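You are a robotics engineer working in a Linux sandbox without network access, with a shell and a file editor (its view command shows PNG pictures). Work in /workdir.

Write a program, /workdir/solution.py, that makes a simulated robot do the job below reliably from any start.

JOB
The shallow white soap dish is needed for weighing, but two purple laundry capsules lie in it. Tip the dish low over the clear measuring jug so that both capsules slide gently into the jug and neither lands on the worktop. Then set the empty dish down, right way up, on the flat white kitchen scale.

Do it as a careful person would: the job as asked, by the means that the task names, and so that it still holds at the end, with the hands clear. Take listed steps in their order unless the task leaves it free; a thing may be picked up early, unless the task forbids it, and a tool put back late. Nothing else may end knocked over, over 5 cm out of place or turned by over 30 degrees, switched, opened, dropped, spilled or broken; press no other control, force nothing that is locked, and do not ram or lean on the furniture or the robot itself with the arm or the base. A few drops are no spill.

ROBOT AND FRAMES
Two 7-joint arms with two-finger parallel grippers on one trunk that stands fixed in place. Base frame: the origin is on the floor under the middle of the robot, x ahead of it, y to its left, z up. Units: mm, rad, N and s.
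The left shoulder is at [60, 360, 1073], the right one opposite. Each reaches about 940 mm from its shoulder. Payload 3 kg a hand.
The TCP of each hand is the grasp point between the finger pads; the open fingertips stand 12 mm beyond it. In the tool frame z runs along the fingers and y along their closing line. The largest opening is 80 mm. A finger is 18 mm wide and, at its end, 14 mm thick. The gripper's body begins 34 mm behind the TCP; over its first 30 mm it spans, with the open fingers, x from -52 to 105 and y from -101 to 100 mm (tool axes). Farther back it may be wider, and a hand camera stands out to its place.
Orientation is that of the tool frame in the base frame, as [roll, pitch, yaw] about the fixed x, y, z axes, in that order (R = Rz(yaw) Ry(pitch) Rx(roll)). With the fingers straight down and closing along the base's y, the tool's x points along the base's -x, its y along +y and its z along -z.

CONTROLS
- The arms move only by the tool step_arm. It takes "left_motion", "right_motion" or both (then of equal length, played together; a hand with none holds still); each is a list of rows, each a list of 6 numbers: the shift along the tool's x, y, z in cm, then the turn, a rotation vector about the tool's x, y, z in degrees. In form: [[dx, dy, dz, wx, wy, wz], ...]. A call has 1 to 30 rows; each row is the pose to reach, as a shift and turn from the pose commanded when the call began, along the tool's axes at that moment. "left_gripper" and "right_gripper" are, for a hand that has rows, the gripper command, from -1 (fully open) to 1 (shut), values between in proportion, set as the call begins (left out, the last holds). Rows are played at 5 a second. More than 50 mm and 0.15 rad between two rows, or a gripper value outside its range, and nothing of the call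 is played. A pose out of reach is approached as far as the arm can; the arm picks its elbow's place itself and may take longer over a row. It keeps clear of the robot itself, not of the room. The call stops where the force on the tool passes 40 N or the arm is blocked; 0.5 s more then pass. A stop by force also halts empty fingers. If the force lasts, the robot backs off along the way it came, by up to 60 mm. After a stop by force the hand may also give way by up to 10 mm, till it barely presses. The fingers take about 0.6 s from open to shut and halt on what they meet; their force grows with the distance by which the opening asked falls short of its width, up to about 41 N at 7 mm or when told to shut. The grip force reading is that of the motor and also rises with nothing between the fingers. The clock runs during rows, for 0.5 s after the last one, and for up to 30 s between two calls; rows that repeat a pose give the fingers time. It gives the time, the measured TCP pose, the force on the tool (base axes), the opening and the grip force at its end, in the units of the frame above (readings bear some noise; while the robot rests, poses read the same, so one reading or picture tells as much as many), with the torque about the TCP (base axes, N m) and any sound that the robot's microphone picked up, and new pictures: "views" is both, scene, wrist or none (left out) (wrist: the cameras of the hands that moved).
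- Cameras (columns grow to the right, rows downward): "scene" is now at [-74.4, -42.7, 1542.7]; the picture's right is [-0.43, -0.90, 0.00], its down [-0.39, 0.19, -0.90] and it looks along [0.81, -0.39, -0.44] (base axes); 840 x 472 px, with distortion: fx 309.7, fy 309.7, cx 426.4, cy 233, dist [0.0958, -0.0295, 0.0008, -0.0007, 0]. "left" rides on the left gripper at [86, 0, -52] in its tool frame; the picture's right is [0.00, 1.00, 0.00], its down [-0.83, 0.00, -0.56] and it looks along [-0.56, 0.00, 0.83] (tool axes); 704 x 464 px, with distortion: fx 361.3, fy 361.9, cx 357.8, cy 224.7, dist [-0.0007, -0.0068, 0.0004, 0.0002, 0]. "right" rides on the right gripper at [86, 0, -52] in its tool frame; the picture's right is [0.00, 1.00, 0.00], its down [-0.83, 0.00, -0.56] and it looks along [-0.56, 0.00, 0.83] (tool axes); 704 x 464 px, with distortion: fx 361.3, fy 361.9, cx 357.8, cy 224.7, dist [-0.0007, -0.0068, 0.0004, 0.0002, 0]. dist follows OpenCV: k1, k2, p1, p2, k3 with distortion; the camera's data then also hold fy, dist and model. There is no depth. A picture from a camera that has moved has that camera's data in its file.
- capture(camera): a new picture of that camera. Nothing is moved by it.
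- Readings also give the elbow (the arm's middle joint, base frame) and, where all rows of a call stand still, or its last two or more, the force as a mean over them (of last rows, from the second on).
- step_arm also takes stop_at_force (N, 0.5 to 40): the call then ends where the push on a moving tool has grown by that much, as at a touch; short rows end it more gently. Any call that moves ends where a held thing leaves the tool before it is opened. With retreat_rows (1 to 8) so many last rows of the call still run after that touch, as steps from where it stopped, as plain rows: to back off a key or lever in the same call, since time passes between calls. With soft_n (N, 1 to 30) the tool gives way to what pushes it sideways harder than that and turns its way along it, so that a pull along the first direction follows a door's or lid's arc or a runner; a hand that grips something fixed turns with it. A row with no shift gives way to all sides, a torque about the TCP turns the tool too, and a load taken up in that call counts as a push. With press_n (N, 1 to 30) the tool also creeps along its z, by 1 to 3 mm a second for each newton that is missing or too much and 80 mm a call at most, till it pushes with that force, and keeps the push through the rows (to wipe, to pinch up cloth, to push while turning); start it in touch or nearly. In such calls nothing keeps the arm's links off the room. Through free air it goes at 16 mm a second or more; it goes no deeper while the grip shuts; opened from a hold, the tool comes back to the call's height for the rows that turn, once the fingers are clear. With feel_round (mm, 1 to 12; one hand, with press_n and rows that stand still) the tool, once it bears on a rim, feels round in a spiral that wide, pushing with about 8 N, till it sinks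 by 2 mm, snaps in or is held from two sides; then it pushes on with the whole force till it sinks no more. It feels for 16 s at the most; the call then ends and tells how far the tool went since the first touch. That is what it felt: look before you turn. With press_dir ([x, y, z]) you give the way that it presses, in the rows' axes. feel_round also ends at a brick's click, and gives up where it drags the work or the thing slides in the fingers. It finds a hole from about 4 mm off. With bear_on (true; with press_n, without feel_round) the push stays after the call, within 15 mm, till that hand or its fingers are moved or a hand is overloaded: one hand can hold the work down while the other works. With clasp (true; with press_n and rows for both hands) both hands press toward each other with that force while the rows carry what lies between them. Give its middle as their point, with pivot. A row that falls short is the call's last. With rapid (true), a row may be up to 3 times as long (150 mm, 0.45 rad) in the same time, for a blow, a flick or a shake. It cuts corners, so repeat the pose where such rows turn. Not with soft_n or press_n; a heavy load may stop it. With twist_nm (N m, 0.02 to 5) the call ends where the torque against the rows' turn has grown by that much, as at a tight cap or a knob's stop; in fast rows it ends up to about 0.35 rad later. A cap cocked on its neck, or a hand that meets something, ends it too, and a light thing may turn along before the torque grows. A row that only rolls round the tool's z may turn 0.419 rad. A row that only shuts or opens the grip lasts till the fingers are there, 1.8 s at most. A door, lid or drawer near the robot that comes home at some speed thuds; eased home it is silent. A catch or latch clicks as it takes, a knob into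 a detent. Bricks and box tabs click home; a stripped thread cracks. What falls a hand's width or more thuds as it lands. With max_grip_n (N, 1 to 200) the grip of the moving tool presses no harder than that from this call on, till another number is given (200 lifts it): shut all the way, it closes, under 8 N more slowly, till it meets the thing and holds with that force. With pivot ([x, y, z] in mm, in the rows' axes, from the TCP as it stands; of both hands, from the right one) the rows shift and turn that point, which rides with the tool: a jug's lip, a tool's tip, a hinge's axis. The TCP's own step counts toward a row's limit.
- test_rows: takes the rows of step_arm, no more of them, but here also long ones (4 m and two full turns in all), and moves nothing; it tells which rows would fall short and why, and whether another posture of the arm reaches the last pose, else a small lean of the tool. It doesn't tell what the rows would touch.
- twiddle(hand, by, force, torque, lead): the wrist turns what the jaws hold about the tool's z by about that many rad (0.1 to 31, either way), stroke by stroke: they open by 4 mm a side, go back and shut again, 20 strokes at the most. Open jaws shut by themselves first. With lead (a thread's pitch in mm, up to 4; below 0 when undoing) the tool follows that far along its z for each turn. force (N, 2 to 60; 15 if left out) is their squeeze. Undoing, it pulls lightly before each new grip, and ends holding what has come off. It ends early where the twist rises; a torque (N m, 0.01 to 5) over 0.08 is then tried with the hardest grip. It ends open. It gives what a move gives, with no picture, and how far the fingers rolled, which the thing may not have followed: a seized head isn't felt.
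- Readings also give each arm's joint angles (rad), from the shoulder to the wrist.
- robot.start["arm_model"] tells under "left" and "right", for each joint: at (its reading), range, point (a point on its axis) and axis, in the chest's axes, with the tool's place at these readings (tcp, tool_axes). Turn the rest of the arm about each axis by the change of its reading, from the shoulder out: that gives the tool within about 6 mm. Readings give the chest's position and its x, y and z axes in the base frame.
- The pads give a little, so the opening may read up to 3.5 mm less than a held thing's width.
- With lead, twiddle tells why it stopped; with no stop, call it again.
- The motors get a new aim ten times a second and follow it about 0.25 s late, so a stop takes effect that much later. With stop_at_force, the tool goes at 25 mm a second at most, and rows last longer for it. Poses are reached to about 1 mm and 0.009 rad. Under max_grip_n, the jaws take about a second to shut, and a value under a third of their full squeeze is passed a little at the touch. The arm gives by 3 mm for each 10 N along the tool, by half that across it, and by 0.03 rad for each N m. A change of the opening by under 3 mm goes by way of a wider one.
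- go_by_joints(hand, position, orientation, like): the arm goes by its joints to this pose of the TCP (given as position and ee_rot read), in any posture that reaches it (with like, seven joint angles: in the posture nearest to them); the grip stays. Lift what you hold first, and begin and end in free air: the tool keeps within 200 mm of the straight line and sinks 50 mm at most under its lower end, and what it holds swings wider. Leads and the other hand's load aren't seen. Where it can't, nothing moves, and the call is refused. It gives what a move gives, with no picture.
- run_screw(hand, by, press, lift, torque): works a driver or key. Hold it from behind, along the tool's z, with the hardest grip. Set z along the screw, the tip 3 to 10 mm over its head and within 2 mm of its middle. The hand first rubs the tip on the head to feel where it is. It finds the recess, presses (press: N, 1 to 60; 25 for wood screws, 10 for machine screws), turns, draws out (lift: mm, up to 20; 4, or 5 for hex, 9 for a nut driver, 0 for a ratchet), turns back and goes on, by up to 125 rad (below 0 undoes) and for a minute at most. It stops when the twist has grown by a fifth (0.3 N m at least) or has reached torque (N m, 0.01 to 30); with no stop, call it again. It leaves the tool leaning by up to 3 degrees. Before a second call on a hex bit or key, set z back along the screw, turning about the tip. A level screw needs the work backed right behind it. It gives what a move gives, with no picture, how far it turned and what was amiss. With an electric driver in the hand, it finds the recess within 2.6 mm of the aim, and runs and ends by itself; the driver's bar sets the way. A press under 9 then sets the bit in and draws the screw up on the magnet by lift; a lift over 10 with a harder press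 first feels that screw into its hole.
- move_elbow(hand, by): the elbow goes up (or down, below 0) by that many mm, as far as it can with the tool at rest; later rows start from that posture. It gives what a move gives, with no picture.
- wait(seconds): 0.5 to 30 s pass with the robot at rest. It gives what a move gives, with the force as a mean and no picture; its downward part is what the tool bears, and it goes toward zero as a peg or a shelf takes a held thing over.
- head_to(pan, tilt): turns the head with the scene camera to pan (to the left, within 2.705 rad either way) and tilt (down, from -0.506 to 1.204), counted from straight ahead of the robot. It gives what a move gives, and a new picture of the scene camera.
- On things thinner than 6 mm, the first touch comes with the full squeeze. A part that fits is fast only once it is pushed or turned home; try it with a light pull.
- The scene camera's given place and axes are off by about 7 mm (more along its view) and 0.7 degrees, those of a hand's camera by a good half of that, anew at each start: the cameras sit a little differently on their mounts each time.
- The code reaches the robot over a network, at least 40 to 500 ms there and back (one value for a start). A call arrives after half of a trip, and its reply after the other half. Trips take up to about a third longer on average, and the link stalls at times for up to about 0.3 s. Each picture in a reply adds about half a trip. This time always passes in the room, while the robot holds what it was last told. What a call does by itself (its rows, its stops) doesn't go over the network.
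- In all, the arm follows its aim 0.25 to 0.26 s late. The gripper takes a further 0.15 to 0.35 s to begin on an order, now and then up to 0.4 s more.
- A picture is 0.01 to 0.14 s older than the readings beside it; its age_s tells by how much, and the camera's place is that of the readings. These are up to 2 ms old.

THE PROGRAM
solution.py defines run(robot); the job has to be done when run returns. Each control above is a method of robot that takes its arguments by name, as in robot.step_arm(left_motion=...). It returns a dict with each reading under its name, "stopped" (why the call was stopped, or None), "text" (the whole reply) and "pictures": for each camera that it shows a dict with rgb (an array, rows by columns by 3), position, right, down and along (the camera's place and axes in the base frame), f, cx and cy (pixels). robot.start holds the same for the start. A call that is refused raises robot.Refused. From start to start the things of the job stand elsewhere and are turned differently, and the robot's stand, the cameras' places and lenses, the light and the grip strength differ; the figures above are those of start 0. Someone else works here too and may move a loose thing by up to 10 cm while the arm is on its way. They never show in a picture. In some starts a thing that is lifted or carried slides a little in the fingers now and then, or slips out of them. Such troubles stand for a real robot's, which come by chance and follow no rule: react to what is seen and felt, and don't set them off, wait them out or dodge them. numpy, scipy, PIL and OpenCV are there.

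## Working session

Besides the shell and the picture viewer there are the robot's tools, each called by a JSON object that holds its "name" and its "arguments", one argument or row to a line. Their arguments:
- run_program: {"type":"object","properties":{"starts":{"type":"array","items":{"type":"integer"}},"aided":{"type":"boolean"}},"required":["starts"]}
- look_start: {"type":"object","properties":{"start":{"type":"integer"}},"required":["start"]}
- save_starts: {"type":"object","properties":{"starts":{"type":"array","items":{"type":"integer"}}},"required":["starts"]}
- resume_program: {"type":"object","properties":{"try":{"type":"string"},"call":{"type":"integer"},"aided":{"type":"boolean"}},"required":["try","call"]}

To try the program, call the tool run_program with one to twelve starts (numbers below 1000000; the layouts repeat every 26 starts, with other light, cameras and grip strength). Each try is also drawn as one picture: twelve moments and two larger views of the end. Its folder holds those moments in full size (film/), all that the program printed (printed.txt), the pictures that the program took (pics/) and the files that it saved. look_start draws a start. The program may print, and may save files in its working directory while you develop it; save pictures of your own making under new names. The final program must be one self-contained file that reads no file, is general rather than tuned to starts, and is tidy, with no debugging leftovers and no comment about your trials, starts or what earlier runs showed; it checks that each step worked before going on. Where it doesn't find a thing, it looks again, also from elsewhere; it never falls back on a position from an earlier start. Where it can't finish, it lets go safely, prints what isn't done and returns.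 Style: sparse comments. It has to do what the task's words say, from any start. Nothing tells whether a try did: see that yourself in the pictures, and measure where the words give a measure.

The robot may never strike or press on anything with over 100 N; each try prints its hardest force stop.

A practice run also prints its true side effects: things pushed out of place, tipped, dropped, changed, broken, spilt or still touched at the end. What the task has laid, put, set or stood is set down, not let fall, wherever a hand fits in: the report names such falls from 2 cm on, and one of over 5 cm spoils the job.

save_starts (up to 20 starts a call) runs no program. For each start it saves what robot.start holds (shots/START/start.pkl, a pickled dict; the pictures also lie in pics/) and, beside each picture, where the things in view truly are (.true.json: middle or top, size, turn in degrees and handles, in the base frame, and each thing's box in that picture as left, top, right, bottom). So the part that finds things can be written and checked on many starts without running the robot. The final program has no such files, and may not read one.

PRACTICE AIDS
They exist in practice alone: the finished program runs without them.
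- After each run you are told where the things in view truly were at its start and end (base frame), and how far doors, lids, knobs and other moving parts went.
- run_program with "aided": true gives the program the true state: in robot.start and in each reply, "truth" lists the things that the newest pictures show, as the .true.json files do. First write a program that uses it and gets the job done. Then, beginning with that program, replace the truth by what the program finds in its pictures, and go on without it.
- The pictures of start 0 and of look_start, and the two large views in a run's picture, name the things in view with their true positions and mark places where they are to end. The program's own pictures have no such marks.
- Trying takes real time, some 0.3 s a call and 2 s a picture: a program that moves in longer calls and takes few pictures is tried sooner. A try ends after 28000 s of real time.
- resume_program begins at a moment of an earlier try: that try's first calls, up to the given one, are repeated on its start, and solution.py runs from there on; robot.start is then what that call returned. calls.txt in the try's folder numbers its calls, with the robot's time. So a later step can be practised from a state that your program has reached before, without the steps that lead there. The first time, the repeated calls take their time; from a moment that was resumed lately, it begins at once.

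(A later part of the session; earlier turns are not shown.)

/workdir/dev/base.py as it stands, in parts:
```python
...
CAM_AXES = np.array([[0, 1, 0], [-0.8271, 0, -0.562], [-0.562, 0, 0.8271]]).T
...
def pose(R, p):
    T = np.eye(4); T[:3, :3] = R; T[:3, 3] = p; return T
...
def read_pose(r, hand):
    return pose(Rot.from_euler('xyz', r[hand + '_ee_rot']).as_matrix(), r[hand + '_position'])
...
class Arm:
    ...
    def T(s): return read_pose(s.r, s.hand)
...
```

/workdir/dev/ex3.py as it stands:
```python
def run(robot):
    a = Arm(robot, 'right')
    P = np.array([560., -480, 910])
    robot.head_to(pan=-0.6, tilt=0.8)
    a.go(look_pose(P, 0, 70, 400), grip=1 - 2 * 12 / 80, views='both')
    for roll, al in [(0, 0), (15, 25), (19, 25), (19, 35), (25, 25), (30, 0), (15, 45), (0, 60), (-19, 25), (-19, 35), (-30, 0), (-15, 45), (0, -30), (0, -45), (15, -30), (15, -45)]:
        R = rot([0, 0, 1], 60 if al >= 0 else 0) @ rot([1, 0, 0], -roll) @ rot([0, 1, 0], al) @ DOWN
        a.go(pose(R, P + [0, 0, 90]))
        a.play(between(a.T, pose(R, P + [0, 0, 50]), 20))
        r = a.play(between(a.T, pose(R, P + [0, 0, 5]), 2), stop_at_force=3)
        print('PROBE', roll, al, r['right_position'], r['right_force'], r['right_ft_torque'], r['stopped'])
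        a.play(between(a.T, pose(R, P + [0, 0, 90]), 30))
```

```bash
cd /workdir; ls; ls dev runs; cat dev/base.py; cat dev/ex5.py
```

```text
dev
pics
runs
shots
solution.py
start0
tab.py
dev:
base.py
ex1.py
ex2.py
ex3.py
ex4.py
ex5.py
kin.py
mont.py
ortho.py
study.py
study2.py
studylib.py

runs:
002_start1
004_start1
005_start1
006_start1
007_start5
008_start3
009_start107
009_start133
009_start29
009_start3
009_start55
009_start81
import math, pickle
import cv2
import numpy as np
from scipy.spatial.transform import Rotation as Rot

CAM_AT = np.array([86.0, 0.0, -52.0])
CAM_AXES = np.array([[0, 1, 0], [-0.8271, 0, -0.562], [-0.562, 0, 0.8271]]).T

def unit(v):
    v = np.asarray(v, float); return v / np.linalg.norm(v)
def rot(axis, deg):
    return Rot.from_rotvec(unit(axis) * math.radians(deg)).as_matrix()
def pose(R, p):
    T = np.eye(4); T[:3, :3] = R; T[:3, 3] = p; return T
DOWN = np.diag([-1.0, 1, -1])
def read_pose(r, hand):
    return pose(Rot.from_euler('xyz', r[hand + '_ee_rot']).as_matrix(), r[hand + '_position'])
def between(A, B, mm=40, rad=0.12):
    d = B[:3, 3] - A[:3, 3]
    w = Rot.from_matrix(A[:3, :3].T @ B[:3, :3]).as_rotvec()
    n = max(1, math.ceil(max(np.linalg.norm(d) / mm, np.linalg.norm(w) / rad)))
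    return [pose(A[:3, :3] @ Rot.from_rotvec(w * k / n).as_matrix(), A[:3, 3] + d * k / n) for k in range(1, n + 1)]
def rows(A, Ts):
    Ai = np.linalg.inv(A); out = []
    for T in Ts:
        D = Ai @ T
        out.append([float(x) for x in list(D[:3, 3] / 10) + list(np.degrees(Rot.from_matrix(D[:3, :3]).as_rotvec()))])
    return out
class Arm:
    def __init__(s, robot, hand):
        s.robot, s.hand, s.r = robot, hand, robot.start
    @property
    def T(s): return read_pose(s.r, s.hand)
    def play(s, Ts, grip=None, views=None, **kw):
        A = s.T
        while Ts:
            part, Ts = Ts[:30], Ts[30:]
            a = {s.hand + '_motion': rows(A, part)}
            if grip is not None: a[s.hand + '_gripper'] = grip
            if views and not Ts: a['views'] = views
            s.r = s.robot.step_arm(**a, **kw)
            A = part[-1]
            if s.r['stopped']:
                print('STOPPED', s.r['stopped']); break
        return s.r
    def go(s, T, mm=40, rad=0.12, **kw):
        r = s.play(between(s.T, T, mm, rad), **kw)
        e = np.linalg.inv(T) @ s.T
        print('go', T[:3, 3].round(), 'err', e[:3, 3].round(1), np.degrees(Rot.from_matrix(e[:3, :3]).as_rotvec()).round(1), 'q', r[s.hand + '_joint angles'], 'F', r[s.hand + '_force'], 'w', r[s.hand+'_grip_width'])
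        return r
def look_pose(target, azim, pitch, dist):
    """camera looks at target, heading azim, pitch below the horizon"""
    R = rot([0, 0, 1], azim) @ rot([0, 1, 0], pitch - 55.8) @ DOWN
    along = R @ CAM_AXES[:, 2]
    return pose(R, np.asarray(target) - along * dist - R @ CAM_AT)
X, Y, Z = np.eye(3)
import json
def things(r):
    tr = r['truth']
    if isinstance(tr, dict): tr = tr['things']
    return tr
KN = {}
def show(r, tag):
    for t in things(r): KN[t['name']] = t
    print(tag, r.get('t'), [(t['name'][:4], t.get('centre', t.get('top')), t.get('yaw'), t.get('tilt')) for t in things(r) if t['name'] in ('soap dish','laundry capsule','measuring jug','kitchen scale pan')], [l for l in r['text'].split('\n') if 'sound' in l or 'hear' in l], r.get('right_grip_width'))
def run(robot):
    L = json.load(open('/tmp/params.json')); DD, LAT = L.pop(0); json.dump(L, open('/tmp/params.json', 'w'))
    print('PARAM', DD, LAT)
    show(robot.start, 'start')
    a = Arm(robot, 'right'); b = Arm(robot, 'left')
    AL = 20
    G = pose(rot(Y, -18) @ rot(X, -AL) @ rot(Z, 90) @ DOWN, [-42.5, 10, 21.5])
    def dish(): D = KN['soap dish']['centre']; return pose(rot(Z, (KN['soap dish']['yaw'] + 45) % 180 - 135), [D[0], D[1], 910])
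    def jug(): return np.array(KN['measuring jug']['centre']) - 10 * rot(Z, KN['measuring jug']['yaw'])[:, 0]
    S = np.array(KN['kitchen scale pan']['top'])
    b.go(look_pose((jug() + S) / 2 + [0, 0, 30], -38, 35, 680))
    show(a.go(dish() @ pose(np.eye(3), [-22, 0, 66]) @ G, grip=1 - 2 * 12 / 80, views='wrist'), 'pre')
    Wd = dish()
    a.go(Wd @ pose(np.eye(3), [-22, 0, 66]) @ G)
    a.go(Wd @ G, mm=10, stop_at_force=6)
    a.play([a.T] * 5, grip=1)
    W = Wd.copy(); W[2, 3] += 180
    show(a.go(W @ G, mm=20, views='wrist'), 'lift')
    az = 80
    lip = pose(np.eye(3), [-45, 0, -24])
    def at(phi, h):
        J = jug()
        p = np.array([J[0], J[1], 1055 + h]) + rot(Z, az) @ [-DD, LAT, 0]
        return pose(rot(Z, az) @ rot(Y, phi), p) @ lip @ G
    a.go(at(25, 45), mm=20, rad=0.1)
    show(robot.capture(camera='left'), 'over')
    a.go(at(25, 45), mm=20, rad=0.1)
    for phi in [60, 70, 80, 90, 100]:
        r = a.go(at(phi, 6 + 24 * max(0, math.cos(math.radians(phi))) + max(0, phi - 85)), mm=15, rad=0.03 if phi > 60 else 0.08, views='wrist')
        show(r, phi)
    show(robot.capture(camera='left'), 'END')
    a.go(at(25, 45), mm=20, rad=0.1)
    S = np.array(KN['kitchen scale pan']['top'])
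    W = pose(rot(Z, 45), S + [0, 0, 50])
    a.go(pose(rot(Z, 60), (S + jug()) / 2 * [1, 1, 0] + [-50, 0, 1090]) @ G)
    show(a.go(W @ G, views='wrist'), 'hover')
    W[2, 3] = S[2] - 6
    a.go(W @ G, mm=4, stop_at_force=3)
    a.play([a.T] * 5, grip=1 - 2 * 12 / 80)
    W[2, 3] = S[2]
    show(a.go(W @ pose(np.eye(3), [-22, 0, 66]) @ G, mm=15, views='wrist'), 'off')
```

```bash
cd /workdir; cat dev/kin.py dev/studylib.py dev/study2.py dev/ortho.py dev/mont.py
```

```text
import sys; sys.path.insert(0,'dev')
from base import *
def skew(a): return np.array([[0,-a[2],a[1]],[a[2],0,-a[0]],[-a[1],a[0],0]])
class Kin:
    def __init__(s, start, hand):
        m = start['arm_model'][hand]
        C = np.array(start['chest axes']).T; c = np.array(start['chest position'])
        s.at = np.array(m['at']); s.lo, s.hi = np.array(m['range']).T
        s.pt = np.array(m['point']) @ C.T + c; s.ax = np.array(m['axis']) @ C.T
        s.ax /= np.linalg.norm(s.ax,axis=1)[:,None]
        s.tool = pose(C @ np.array(m['tool_axes']).T, C @ m['tcp'] + c)
        s.K = [skew(a) for a in s.ax]; s.K2=[k@k for k in s.K]
    def fk(s, q):
        R = np.eye(3); t = np.zeros(3); P=[]; A=[]
        for i,d in enumerate(np.asarray(q) - s.at):
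            P.append(R@s.pt[i]+t); A.append(R@s.ax[i])
            R = R @ (np.eye(3)+math.sin(d)*s.K[i]+(1-math.cos(d))*s.K2[i])
            t = P[-1]-R@s.pt[i]
        return pose(R,t)@s.tool, np.array(P), np.array(A)
    def ik(s, T, q, it=30, rest=None, k=0):
        q=np.array(q,float)
        for n in range(it):
            F,P,A=s.fk(q)
            e=np.r_[(T[:3,3]-F[:3,3])/300, Rot.from_matrix(T[:3,:3]@F[:3,:3].T).as_rotvec()]
            if np.abs(e).max()<1e-3 and n>0: break
            J=np.r_[np.cross(A,F[:3,3]-P).T/300, A.T]
            Jp=J.T@np.linalg.inv(J@J.T+1e-3*np.eye(6))
            dq=Jp@e
            if rest is not None and n==0: dq+=(np.eye(7)-Jp@J)@(rest-q)*k
            q=np.clip(q+dq,s.lo,s.hi)
        return q, np.abs(e).max()
if __name__=='__main__':
    st=pickle.load(open('shots/1/start.pkl','rb')); V=pickle.load(open('runs/004_start1/views.pkl','rb'))
    K=Kin(st,'right'); np.set_printoptions(precision=2,suppress=True,linewidth=200)
    prev=st
    for r in V:
        F,P,A=K.fk(r['right_joint angles']); T=read_pose(r,'right')
        q=prev['right_joint angles']
        for X in between(read_pose(prev,'right'),T): q,e=K.ik(X,q)
        print((np.linalg.inv(T)@F)[:3,3], np.array(r['right_joint angles']), q, r['right_elbow'], K.fk(q)[1][3].round())
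        prev=r
import sys,time; sys.path.insert(0,'dev')
from kin import *
from ortho import truth
X,Y,Z=np.eye(3)
def bfk(s,q):
    n=len(q); R=np.tile(np.eye(3),(n,1,1)); t=np.zeros((n,3)); P=[];A=[]
    d=q-s.at
    for i in range(7):
        P.append(R@s.pt[i]+t); A.append(R@s.ax[i])
        R=R@(np.eye(3)+np.sin(d[:,i])[:,None,None]*s.K[i]+(1-np.cos(d[:,i]))[:,None,None]*s.K2[i])
        t=P[-1]-R@s.pt[i]
    return R@s.tool[:3,:3], R@s.tool[:3,3]+t, np.stack(P,1), np.stack(A,1)
def track(s,q,paths):
    paths=np.array(paths); n=len(paths); q=np.broadcast_to(q,(n,7)).copy(); Q=[];E=[];PP=[]
    for k in range(paths.shape[1]):
        T=paths[:,k]
        for it in range(3):
            R,p,P,A=bfk(s,q)
            e=np.c_[(T[:,:3,3]-p)/300, Rot.from_matrix(T[:,:3,:3]@R.transpose(0,2,1)).as_rotvec()]
            J=np.concatenate([np.cross(A,p[:,None]-P)/300,A],2)
            q=np.clip(q+(J@np.linalg.solve(J.transpose(0,2,1)@J+1e-3*np.eye(6),e[...,None]))[...,0],s.lo,s.hi)
        Q.append(q);E.append(np.abs(e).max(1));PP.append(P)
    return np.stack(Q,1),np.stack(E,1),np.stack(PP,1)
def lin(A,B,n):
    d = B[:3, 3] - A[:3, 3]; w = Rot.from_matrix(A[:3, :3].T @ B[:3, :3]).as_rotvec()
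    return [pose(A[:3, :3] @ Rot.from_rotvec(w * k / n).as_matrix(), A[:3, 3] + d * k / n) for k in range(1, n + 1)]
def grasp(s,al,roll=17): return pose(rot(X,-s*roll)@rot(Y,-al)@rot(Z,180)@DOWN,[-25,s*42.5,21.5])
def up(T,h): T=T.copy(); T[2,3]+=h; return T
def marg(K,Q,E):
    m=np.minimum(Q-K.lo,K.hi-Q); m[...,3]=np.minimum(m[...,3],Q[...,3]-0.55)
    return np.where(E.max(1)>0.01,-1,m.min((1,2)))
np.set_printoptions(precision=2,suppress=True,linewidth=220)
import sys; sys.path.insert(0,'dev')
from studylib import *
def grasp(c,al,yg): return pose(rot(Y,-18)@rot(X,c*al)@rot(Z,-90*c)@DOWN,[-42.5,yg,21.5])
def turn(A,B,n,way):
    # yaw route chosen
    a=math.degrees(math.atan2(B[1,0],B[0,0])-math.atan2(A[1,0],A[0,0])); a=(a+180)%360-180
    if way: a-=360*np.sign(a)
    out=[]
    B0=pose(rot(Z,-a)@B[:3,:3],B[:3,3])
    for k,T in enumerate(lin(A,B0,n)): out.append(pose(rot(Z,a*(k+1)/n)@T[:3,:3],T[:3,3]))
    return out
fmt=lambda azs,m:' '.join(f'{a}:{x:.2f}' for a,x in zip(azs,m) if x>0)
for sn in [0,2,3,5,8,13,18]:
    st=pickle.load(open(f'shots/{sn}/start.pkl','rb')); T=truth(sn)
    D=np.array(T['soap dish']['centre']); D[2]=910; y=T['soap dish']['yaw']
    J=np.array(T['measuring jug']['centre'])-10*rot(Z,T['measuring jug']['yaw'])[:,0]; J[2]=1055
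    S=np.array(T['kitchen scale pan']['top'])
    print('== start',sn,D,J,S)
    for hand in ['right'] if y==45 else ['left']:
      K=Kin(st,hand)
      for c,al,way in [(-1,15,0),(-1,0,0),(-1,-12,0),(-1,-25,0),(1,25,0),(1,25,1),(1,10,1),(1,0,0),(1,-20,0)]:
          yg=-c*al*0.6
          G=grasp(c,al,yg); W=pose(rot(Z,y-90),D)
          Q,E,P=track(K,K.at,[turn(read_pose(st,hand),up(W,70)@G,30,way)+lin(up(W,70)@G,W@G,3)+lin(W@G,up(W,180)@G,5)])
          m=marg(K,Q,E)[0]
          if m<0: continue
          print(hand,c,al,way,'grasp margin %.2f'%m,Q[0,32], 'cam', (G@np.r_[CAM_AT,1])[:3].round())
          paths=[];azs=np.arange(-180,180,15)
          for az in azs:
              at=lambda ph:pose(rot(Z,az)@rot(Y,ph),J-15*rot(Z,az)[:,0]+[0,0,8+24*max(0,math.cos(math.radians(ph)))])@pose(np.eye(3),[-45,0,-24])
              paths.append([w@G for w in lin(up(W,180),at(30),14)+[at(p) for p in range(40,101,10)]])
          Q2,E2,P2=track(K,Q[0,-1],paths); m2=marg(K,Q2,E2); print('    pour ',fmt(azs,m2))
          b=m2.argmax()
          if m2[b]<0: continue
          print('       best',azs[b],Q2[b,-1],'elbow',P2[b,-1,3].round(),'wrist',P2[b,-1,4].round())
          W0=paths[b][13]@np.linalg.inv(G)
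          paths=[[w@G for w in lin(W0,pose(rot(Z,az),S+[0,0,60]),14)+[pose(rot(Z,az),S+[0,0,h]) for h in (30,0)]] for az in azs[::2]]
          Q3,E3,P3=track(K,Q2[b,13],paths); m3=marg(K,Q3,E3); print('    place',fmt(azs[::2],m3))
import pickle,json,cv2,numpy as np,math
def proj(c,P):
    d=P-c['position']; z=d@c['along']; x=d@c['right']/z; y=d@c['down']/z
    k1,k2,p1,p2,k3=c['dist']; r=x*x+y*y; g=1+k1*r+k2*r*r
    u=c['cx']+c['f']*(x*g+2*p1*x*y+p2*(r+2*x*x)); v=c['cy']+c['fy']*(y*g+p1*(r+2*y*y)+2*p2*x*y)
    bad=(z<10)|(r>3)
    return np.where(bad,-10,u),np.where(bad,-10,v)
def truth(s):
    T={}
    for c in ['scene','right','left']:
        for t in json.load(open(f'shots/{s}/pics/000_{c}.true.json'))['things']: T.setdefault(t['name'],t)
    return T
if __name__=='__main__':
  ims=[]
  for s in range(26):
    d=pickle.load(open(f'shots/{s}/start.pkl','rb')); T=truth(s)
    D=np.array(T['soap dish']['centre']); a=math.radians(T['soap dish']['yaw'])
    u=np.array([math.cos(a),math.sin(a),0]); w=np.array([math.sin(a),-math.cos(a),0])
    U,W=np.meshgrid(np.arange(480,-320,-2.5),np.arange(600,-200,-2.5))
    P=np.array([D[0],D[1],910])+U[...,None]*u+W[...,None]*w
    c=d['pictures']['scene']
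    x,y=proj(c,P)
    im=cv2.remap(c['rgb'],x.astype('f4'),y.astype('f4'),1)[...,::-1].copy()
    cv2.putText(im,str(s),(5,20),0,0.7,(0,255,255),2); ims.append(im)
    if 'tap spout' in T:
        t=T['tap spout']; p=np.array(t.get('centre',t.get('top')))-D; print(s,t,round(p@u),round(p@w))
  while len(ims)%6: ims.append(ims[0]*0)
  cv2.imwrite('pics/a.png',np.vstack([np.hstack(ims[i:i+6]) for i in range(0,len(ims),6)]))
import sys,cv2,numpy as np
out=sys.argv[1]; cols=int(sys.argv[2]); sc=float(sys.argv[3]); fs=sys.argv[4:]
ims=[cv2.imread(f) for f in fs]
h,w=ims[0].shape[:2]
ims=[cv2.resize(i,(int(w*sc),int(h*sc)),interpolation=cv2.INTER_AREA if sc<1 else cv2.INTER_CUBIC) for i in ims]
for i,f in zip(ims,fs): cv2.putText(i,f[-34:],(4,14),0,0.45,(0,255,255),1)
while len(ims)%cols: ims.append(ims[0]*0)
cv2.imwrite(out,np.vstack([np.hstack(ims[i:i+cols]) for i in range(0,len(ims),cols)]))
```

View /workdir/start0/pics/000_scene.png

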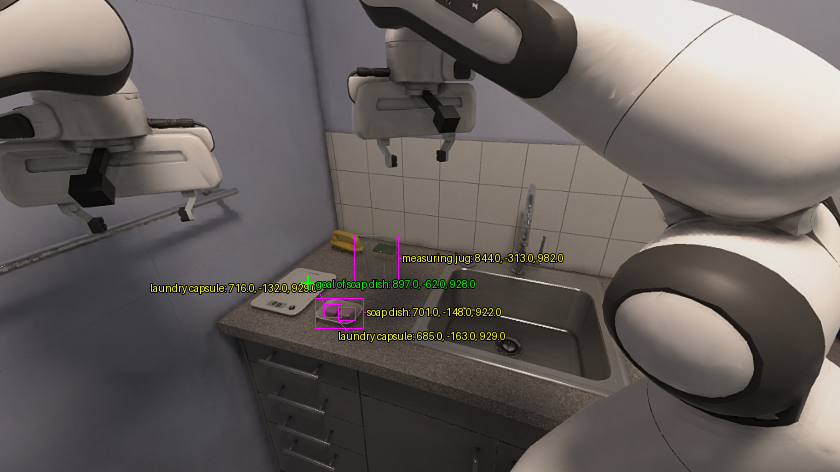

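```bash
cd /workdir; ls runs/004_start1 runs/004_start1/pics runs/009_start29/pics; cat dev/ex1.py | head -40; python3 dev/mont.py pics/a.png 3 0.85 $(ls runs/004_start1/pics/*right.png | head -12)
```

```text
runs/004_start1:
calls.txt
film
film.png
pics
printed.txt
solution.py
views.pkl

runs/004_start1/pics:
000_left.json
000_left.png
000_right.json
000_right.png
000_scene.json
000_scene.png
001_right.json
001_right.png
002_right.json
002_right.png
004_right.json
004_right.png
005_right.json
005_right.png
006_right.json
006_right.png
008_right.json
008_right.png
009_right.json
009_right.png
010_right.json
010_right.png
012_right.json
012_right.png
013_right.json
013_right.png
014_right.json
014_right.png

runs/009_start29/pics:
000_left.json
000_left.png
000_right.json
000_right.png
000_scene.json
000_scene.png
002_right.json
002_right.png
008_right.json
008_right.png
011_left.json
011_left.png
013_right.json
013_right.png
014_right.json
014_right.png
016_right.json
016_right.png
017_right.json
017_right.png
018_right.json
018_right.png
020_left.json
020_left.png
024_right.json
024_right.png
028_right.json
028_right.png
def run(robot):
    tr = robot.start['truth']
    print(tr)
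    if isinstance(tr, dict): tr = tr['things']
    T = {t['name']: t for t in tr}
    D = np.array(T['soap dish']['centre']); J = np.array(T['measuring jug']['centre']); S = np.array(T['kitchen scale pan']['top'])
    a = Arm(robot, 'right')
    y = T['soap dish']['yaw']
    out = []
    for tg, az, pi, di in [(D, 0, 70, 330), (D, y - 90, 88, 230), (D, y - 90, 55, 200), (D, y - 90, 30, 240), (D, y-20, 35, 240), (J, 0, 60, 400), (J, -30, 35, 350),(J, -10, 35, 350), (J, 0, 50, 300), (J, 0, 80, 330), (S, 20, 60, 350)]:
        r = a.go(look_pose(tg, az, pi, di), views='wrist')
        out.append(r)
    print(r['text'])
    pickle.dump(out, open('views.pkl', 'wb'))
```

View /workdir/pics/a.png

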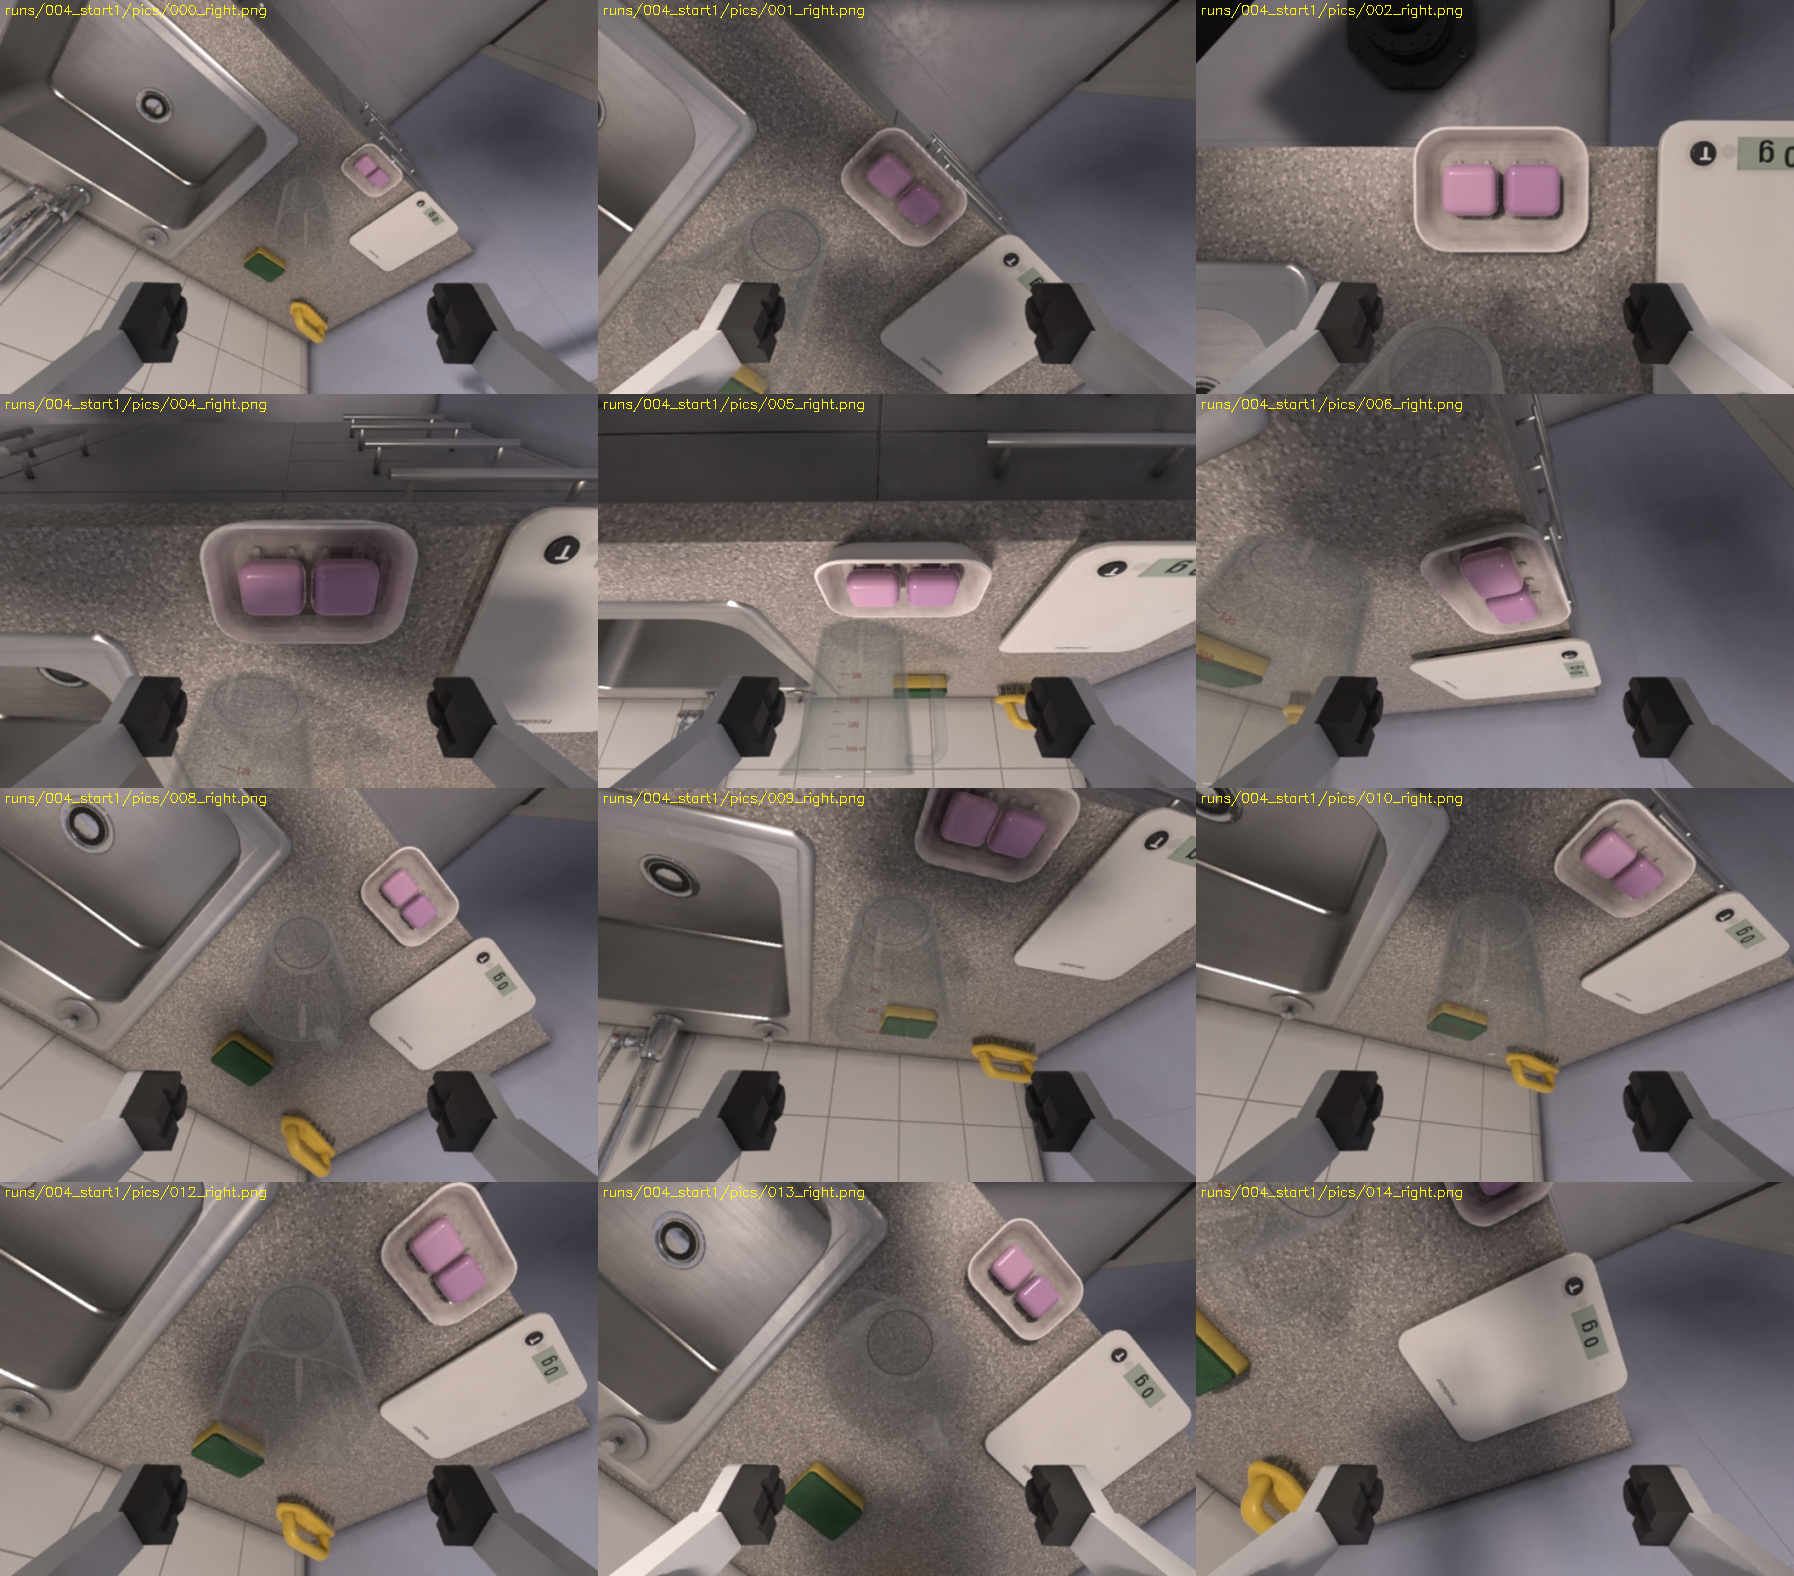

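```bash
cd /workdir; python3 dev/mont.py pics/a.png 3 0.85 $(ls runs/009_start29/pics/0[0-9][0-9]_{right,left}.png | sort | tail -12)
```

```text
(no output)
```

View /workdir/pics/a.png

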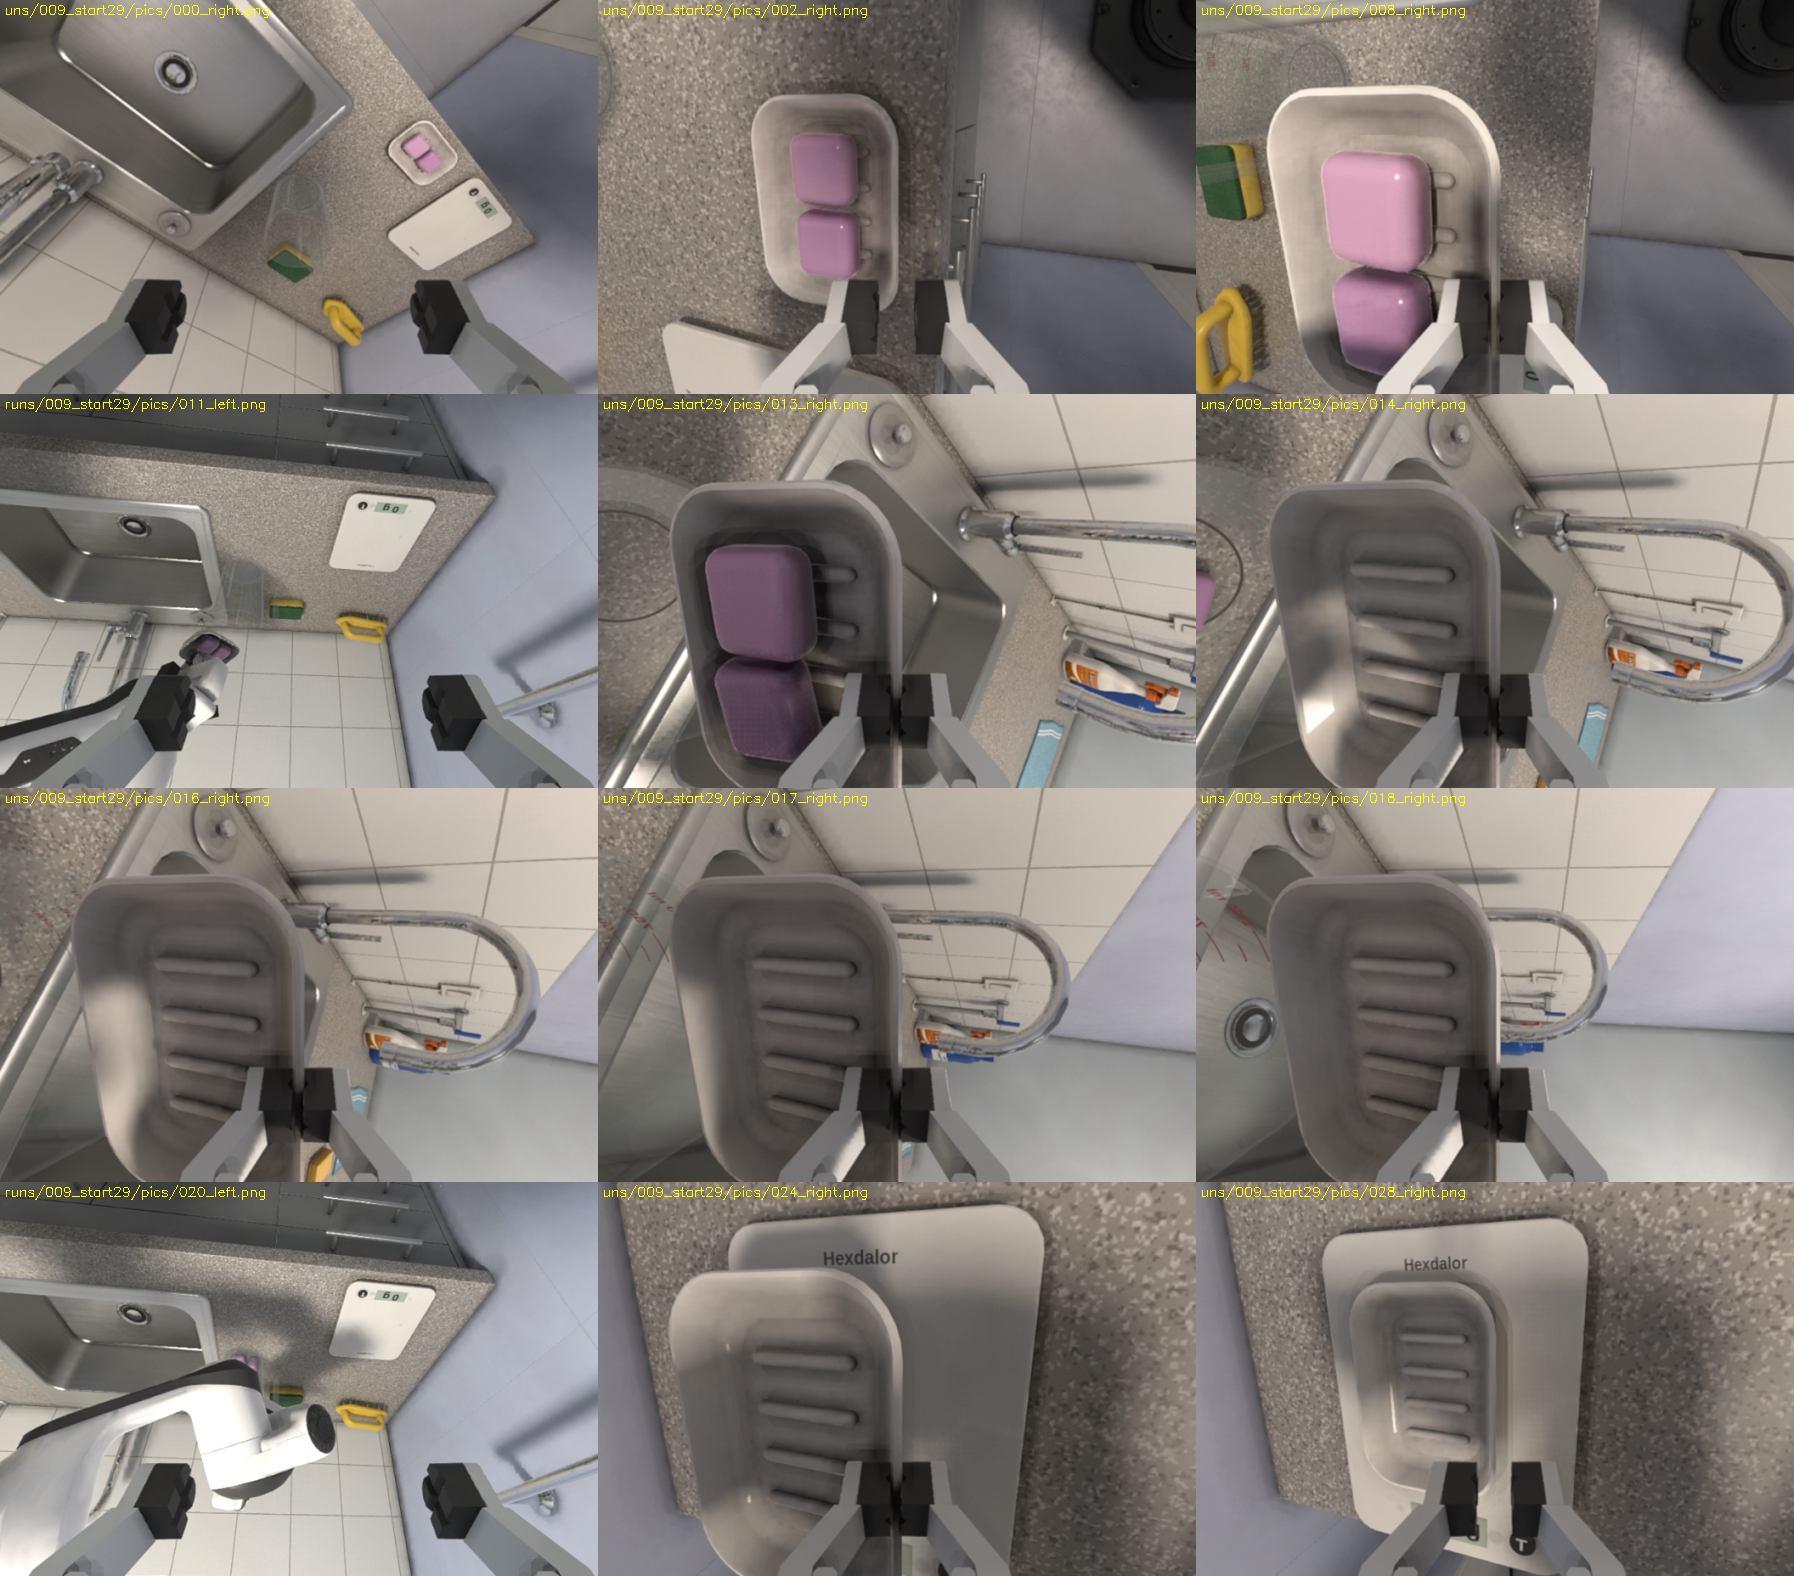

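```bash
cd /workdir; cat > dev/cal1.py <<'EOF'
import sys,time; sys.path.insert(0,'dev')
from base import *
from scipy.optimize import least_squares
np.set_printoptions(precision=2,suppress=True,linewidth=200)
V=pickle.load(open('runs/004_start1/views.pkl','rb'))
class View:
    def __init__(s,p):
        s.rgb=p['rgb']; s.K=np.array([[p['f'],0,p['cx']],[0,p['fy'],p['cy']],[0,0,1.]]); s.dist=np.array(p['dist'],float)
        R=np.array([p['right'],p['down'],p['along']]).T; u,_,vt=np.linalg.svd(R)
        s.T=pose(u@vt,p['position']); s.g=np.log(s.rgb.astype('f4').mean(2)+8)
    def proj(s,P):
        d=(P-s.T[:3,3])@s.T[:3,:3]; x=d[...,0]/d[...,2]; y=d[...,1]/d[...,2]
        k1,k2,p1,p2,k3=s.dist; r=x*x+y*y; g=1+k1*r+k2*r*r
        u=s.K[0,2]+s.K[0,0]*(x*g+2*p1*x*y+p2*(r+2*x*x)); v=s.K[1,2]+s.K[1,1]*(y*g+p1*(r+2*y*y)+2*p2*x*y)
        bad=(d[...,2]<10)|(r>2.5)
        return np.where(bad,-10,u).astype('f4'),np.where(bad,-10,v).astype('f4')
vs=[View(r['pictures']['right']) for r in V]
for r,v in zip(V,vs):
    M=np.linalg.inv(read_pose(r,'right'))@v.T; print(M[:3,3],np.degrees(Rot.from_matrix(CAM_AXES.T@M[:3,:3]).as_rotvec()))
print(V[0]['pictures']['right']['right'],V[0]['right_ee_rot'],V[0]['right_position'])
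D=np.array([t for t in (V[0]['truth']) if t['name']=='soap dish'][0]['centre']); print(D)
z0=914
xs=np.arange(-250,350.)+D[0]; ys=np.arange(-300,300.)+D[1]
Xg,Yg=np.meshgrid(xs,ys); P=np.stack([Xg,Yg,Xg*0+z0],-1)
O=[]
for v in vs:
    u,w=v.proj(P); o=cv2.remap(v.g,u,w,cv2.INTER_LINEAR)
    o=cv2.GaussianBlur(o,(0,0),0.8)-cv2.GaussianBlur(o,(0,0),3)
    o=o/np.sqrt(cv2.GaussianBlur(o*o,(0,0),4)+1e-5); O.append(o)
def match(i,j):
    out=[];h=16;m=16
    for y in range(h+m,len(ys)-h-m,24):
        for x in range(h+m,len(xs)-h-m,24):
            t=O[i][y-h:y+h+1,x-h:x+h+1]
            if t.std()<0.3: continue
            c=cv2.matchTemplate(O[j][y-h-m:y+h+m+1,x-h-m:x+h+m+1],t,cv2.TM_CCOEFF_NORMED)
            _,b,_,(a,e)=cv2.minMaxLoc(c)
            if b<0.5 or min(a,e)==0 or max(a,e)==2*m: continue
            c2=c.copy(); c2[max(0,e-4):e+5,max(0,a-4):a+5]=0
            if c2.max()>0.6*b: continue
            sub=lambda l,m_,r:0.5*(l-r)/(l-2*m_+r)
            out.append((P[y,x],P[y,x]+[a-m+sub(*c[e,a-1:a+2]),e-m+sub(*c[e-1:e+2,a]),0]))
    return np.array(out).reshape(-1,2,3)
t=time.time(); Mx={(i,j):match(i,j) for i in range(len(vs)) for j in range(i)}; print(time.time()-t,{k:len(m) for k,m in Mx.items()})
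def solve(ids):
    def hit(v,Pw,x):
        d=(Pw-v.T[:3,3])@v.T[:3,:3]; T=v.T@pose(Rot.from_rotvec(np.radians(x[3:6])).as_matrix(),x[:3])
        d=d@T[:3,:3].T; return T[:2,3]+d[:,:2]*((x[6]-T[2,3])/d[:,2])[:,None]
    def res(x):
        return np.concatenate([(hit(vs[i],m[:,0],x)-hit(vs[j],m[:,1],x)).ravel()/0.3 for (i,j),m in Mx.items() if i in ids and j in ids]+[x[:3]/3,x[3:6]/0.3])
    s=least_squares(res,[0,0,0,0,0,0,z0],loss='soft_l1'); s=least_squares(res,s.x,loss='cauchy')
    print(ids,s.x,len(s.fun)//2,np.median(np.abs(s.fun))*0.3)
solve(range(11)); solve([0,1]); solve([0,1,2]);solve([0,5,9]);solve([1,5]);solve([1,5,10]);solve([0,2,10]);solve([1,9,10]);solve([1,8,9])
EOF
python3 dev/cal1.py
```

```text
[ 87.42   0.2  -51.93] [-0.09 -0.07 -0.05]
[ 87.16  -0.26 -51.35] [-0.12  0.05  0.03]
[ 86.89   0.08 -52.02] [-0.09 -0.03 -0.01]
[ 87.16  -0.65 -52.55] [-0.06  0.02  0.01]
[ 86.76   0.56 -52.31] [-0.   -0.07 -0.02]
[ 87.14   0.23 -52.18] [-0.01 -0.04  0.07]
[ 86.94  -0.18 -52.6 ] [ 0.   -0.06 -0.01]
[ 86.95  -0.08 -52.6 ] [-0.08 -0.04  0.02]
[ 87.19   0.39 -51.97] [-0.13 -0.09 -0.05]
[ 87.39   0.28 -51.93] [-0.11 -0.07  0.06]
[ 86.88   0.34 -52.2 ] [-0.01 -0.09 -0.05]
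[ 0.  1. -0.] [-3.14, -0.248, 3.14] [581.7, -171.4, 1160.8]
[ 623. -171.  922.]
6.747564077377319 {(1, 0): 66, (2, 0): 113, (2, 1): 57, (3, 0): 48, (3, 1): 38, (3, 2): 84, (4, 0): 80, (4, 1): 43, (4, 2): 89, (4, 3): 19, (5, 0): 140, (5, 1): 60, (5, 2): 132, (5, 3): 44, (5, 4): 108, (6, 0): 125, (6, 1): 47, (6, 2): 125, (6, 3): 90, (6, 4): 111, (6, 5): 151, (7, 0): 128, (7, 1): 50, (7, 2): 117, (7, 3): 45, (7, 4): 129, (7, 5): 175, (7, 6): 151, (8, 0): 123, (8, 1): 51, (8, 2): 121, (8, 3): 20, (8, 4): 98, (8, 5): 186, (8, 6): 153, (8, 7): 170, (9, 0): 145, (9, 1): 63, (9, 2): 130, (9, 3): 38, (9, 4): 97, (9, 5): 199, (9, 6): 160, (9, 7): 173, (9, 8): 179, (10, 0): 75, (10, 1): 27, (10, 2): 78, (10, 3): 31, (10, 4): 70, (10, 5): 118, (10, 6): 101, (10, 7): 107, (10, 8): 119, (10, 9): 117}
range(0, 11) [ -1.39   2.08   2.25  -0.35  -0.14  -0.07 910.91] 5517 0.8154451926470047
[0, 1] [ -0.3    2.22   0.4   -0.25  -0.16  -0.26 911.11] 69 0.07850556773530572
[0, 1, 2] [ -1.03   3.77  -0.06  -0.1   -0.12  -0.25 911.95] 239 0.24620897705663936
[0, 5, 9] [ -0.65   8.98   7.17   0.04  -0.23   0.3  910.26] 487 0.13526213655285346
[1, 5] [ -1.92   4.76   1.51  -0.27  -0.3   -0.34 912.57] 63 0.07359046118492074
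[1, 5, 10] [  4.22  -1.48  17.14  -0.28   0.04  -0.62 893.6 ] 208 0.15026885872089224
[0, 2, 10] [ -2.86   3.75   3.51   0.11  -0.05  -0.36 908.4 ] 269 0.17005756542897643
[1, 9, 10] [ -2.96   5.6   -6.16  -0.11  -0.52  -0.23 919.05] 210 0.14131529254089514
[1, 8, 9] [ -0.57   2.27  -0.25  -0.19  -0.38   0.35 913.57] 296 0.24767720840316088
```

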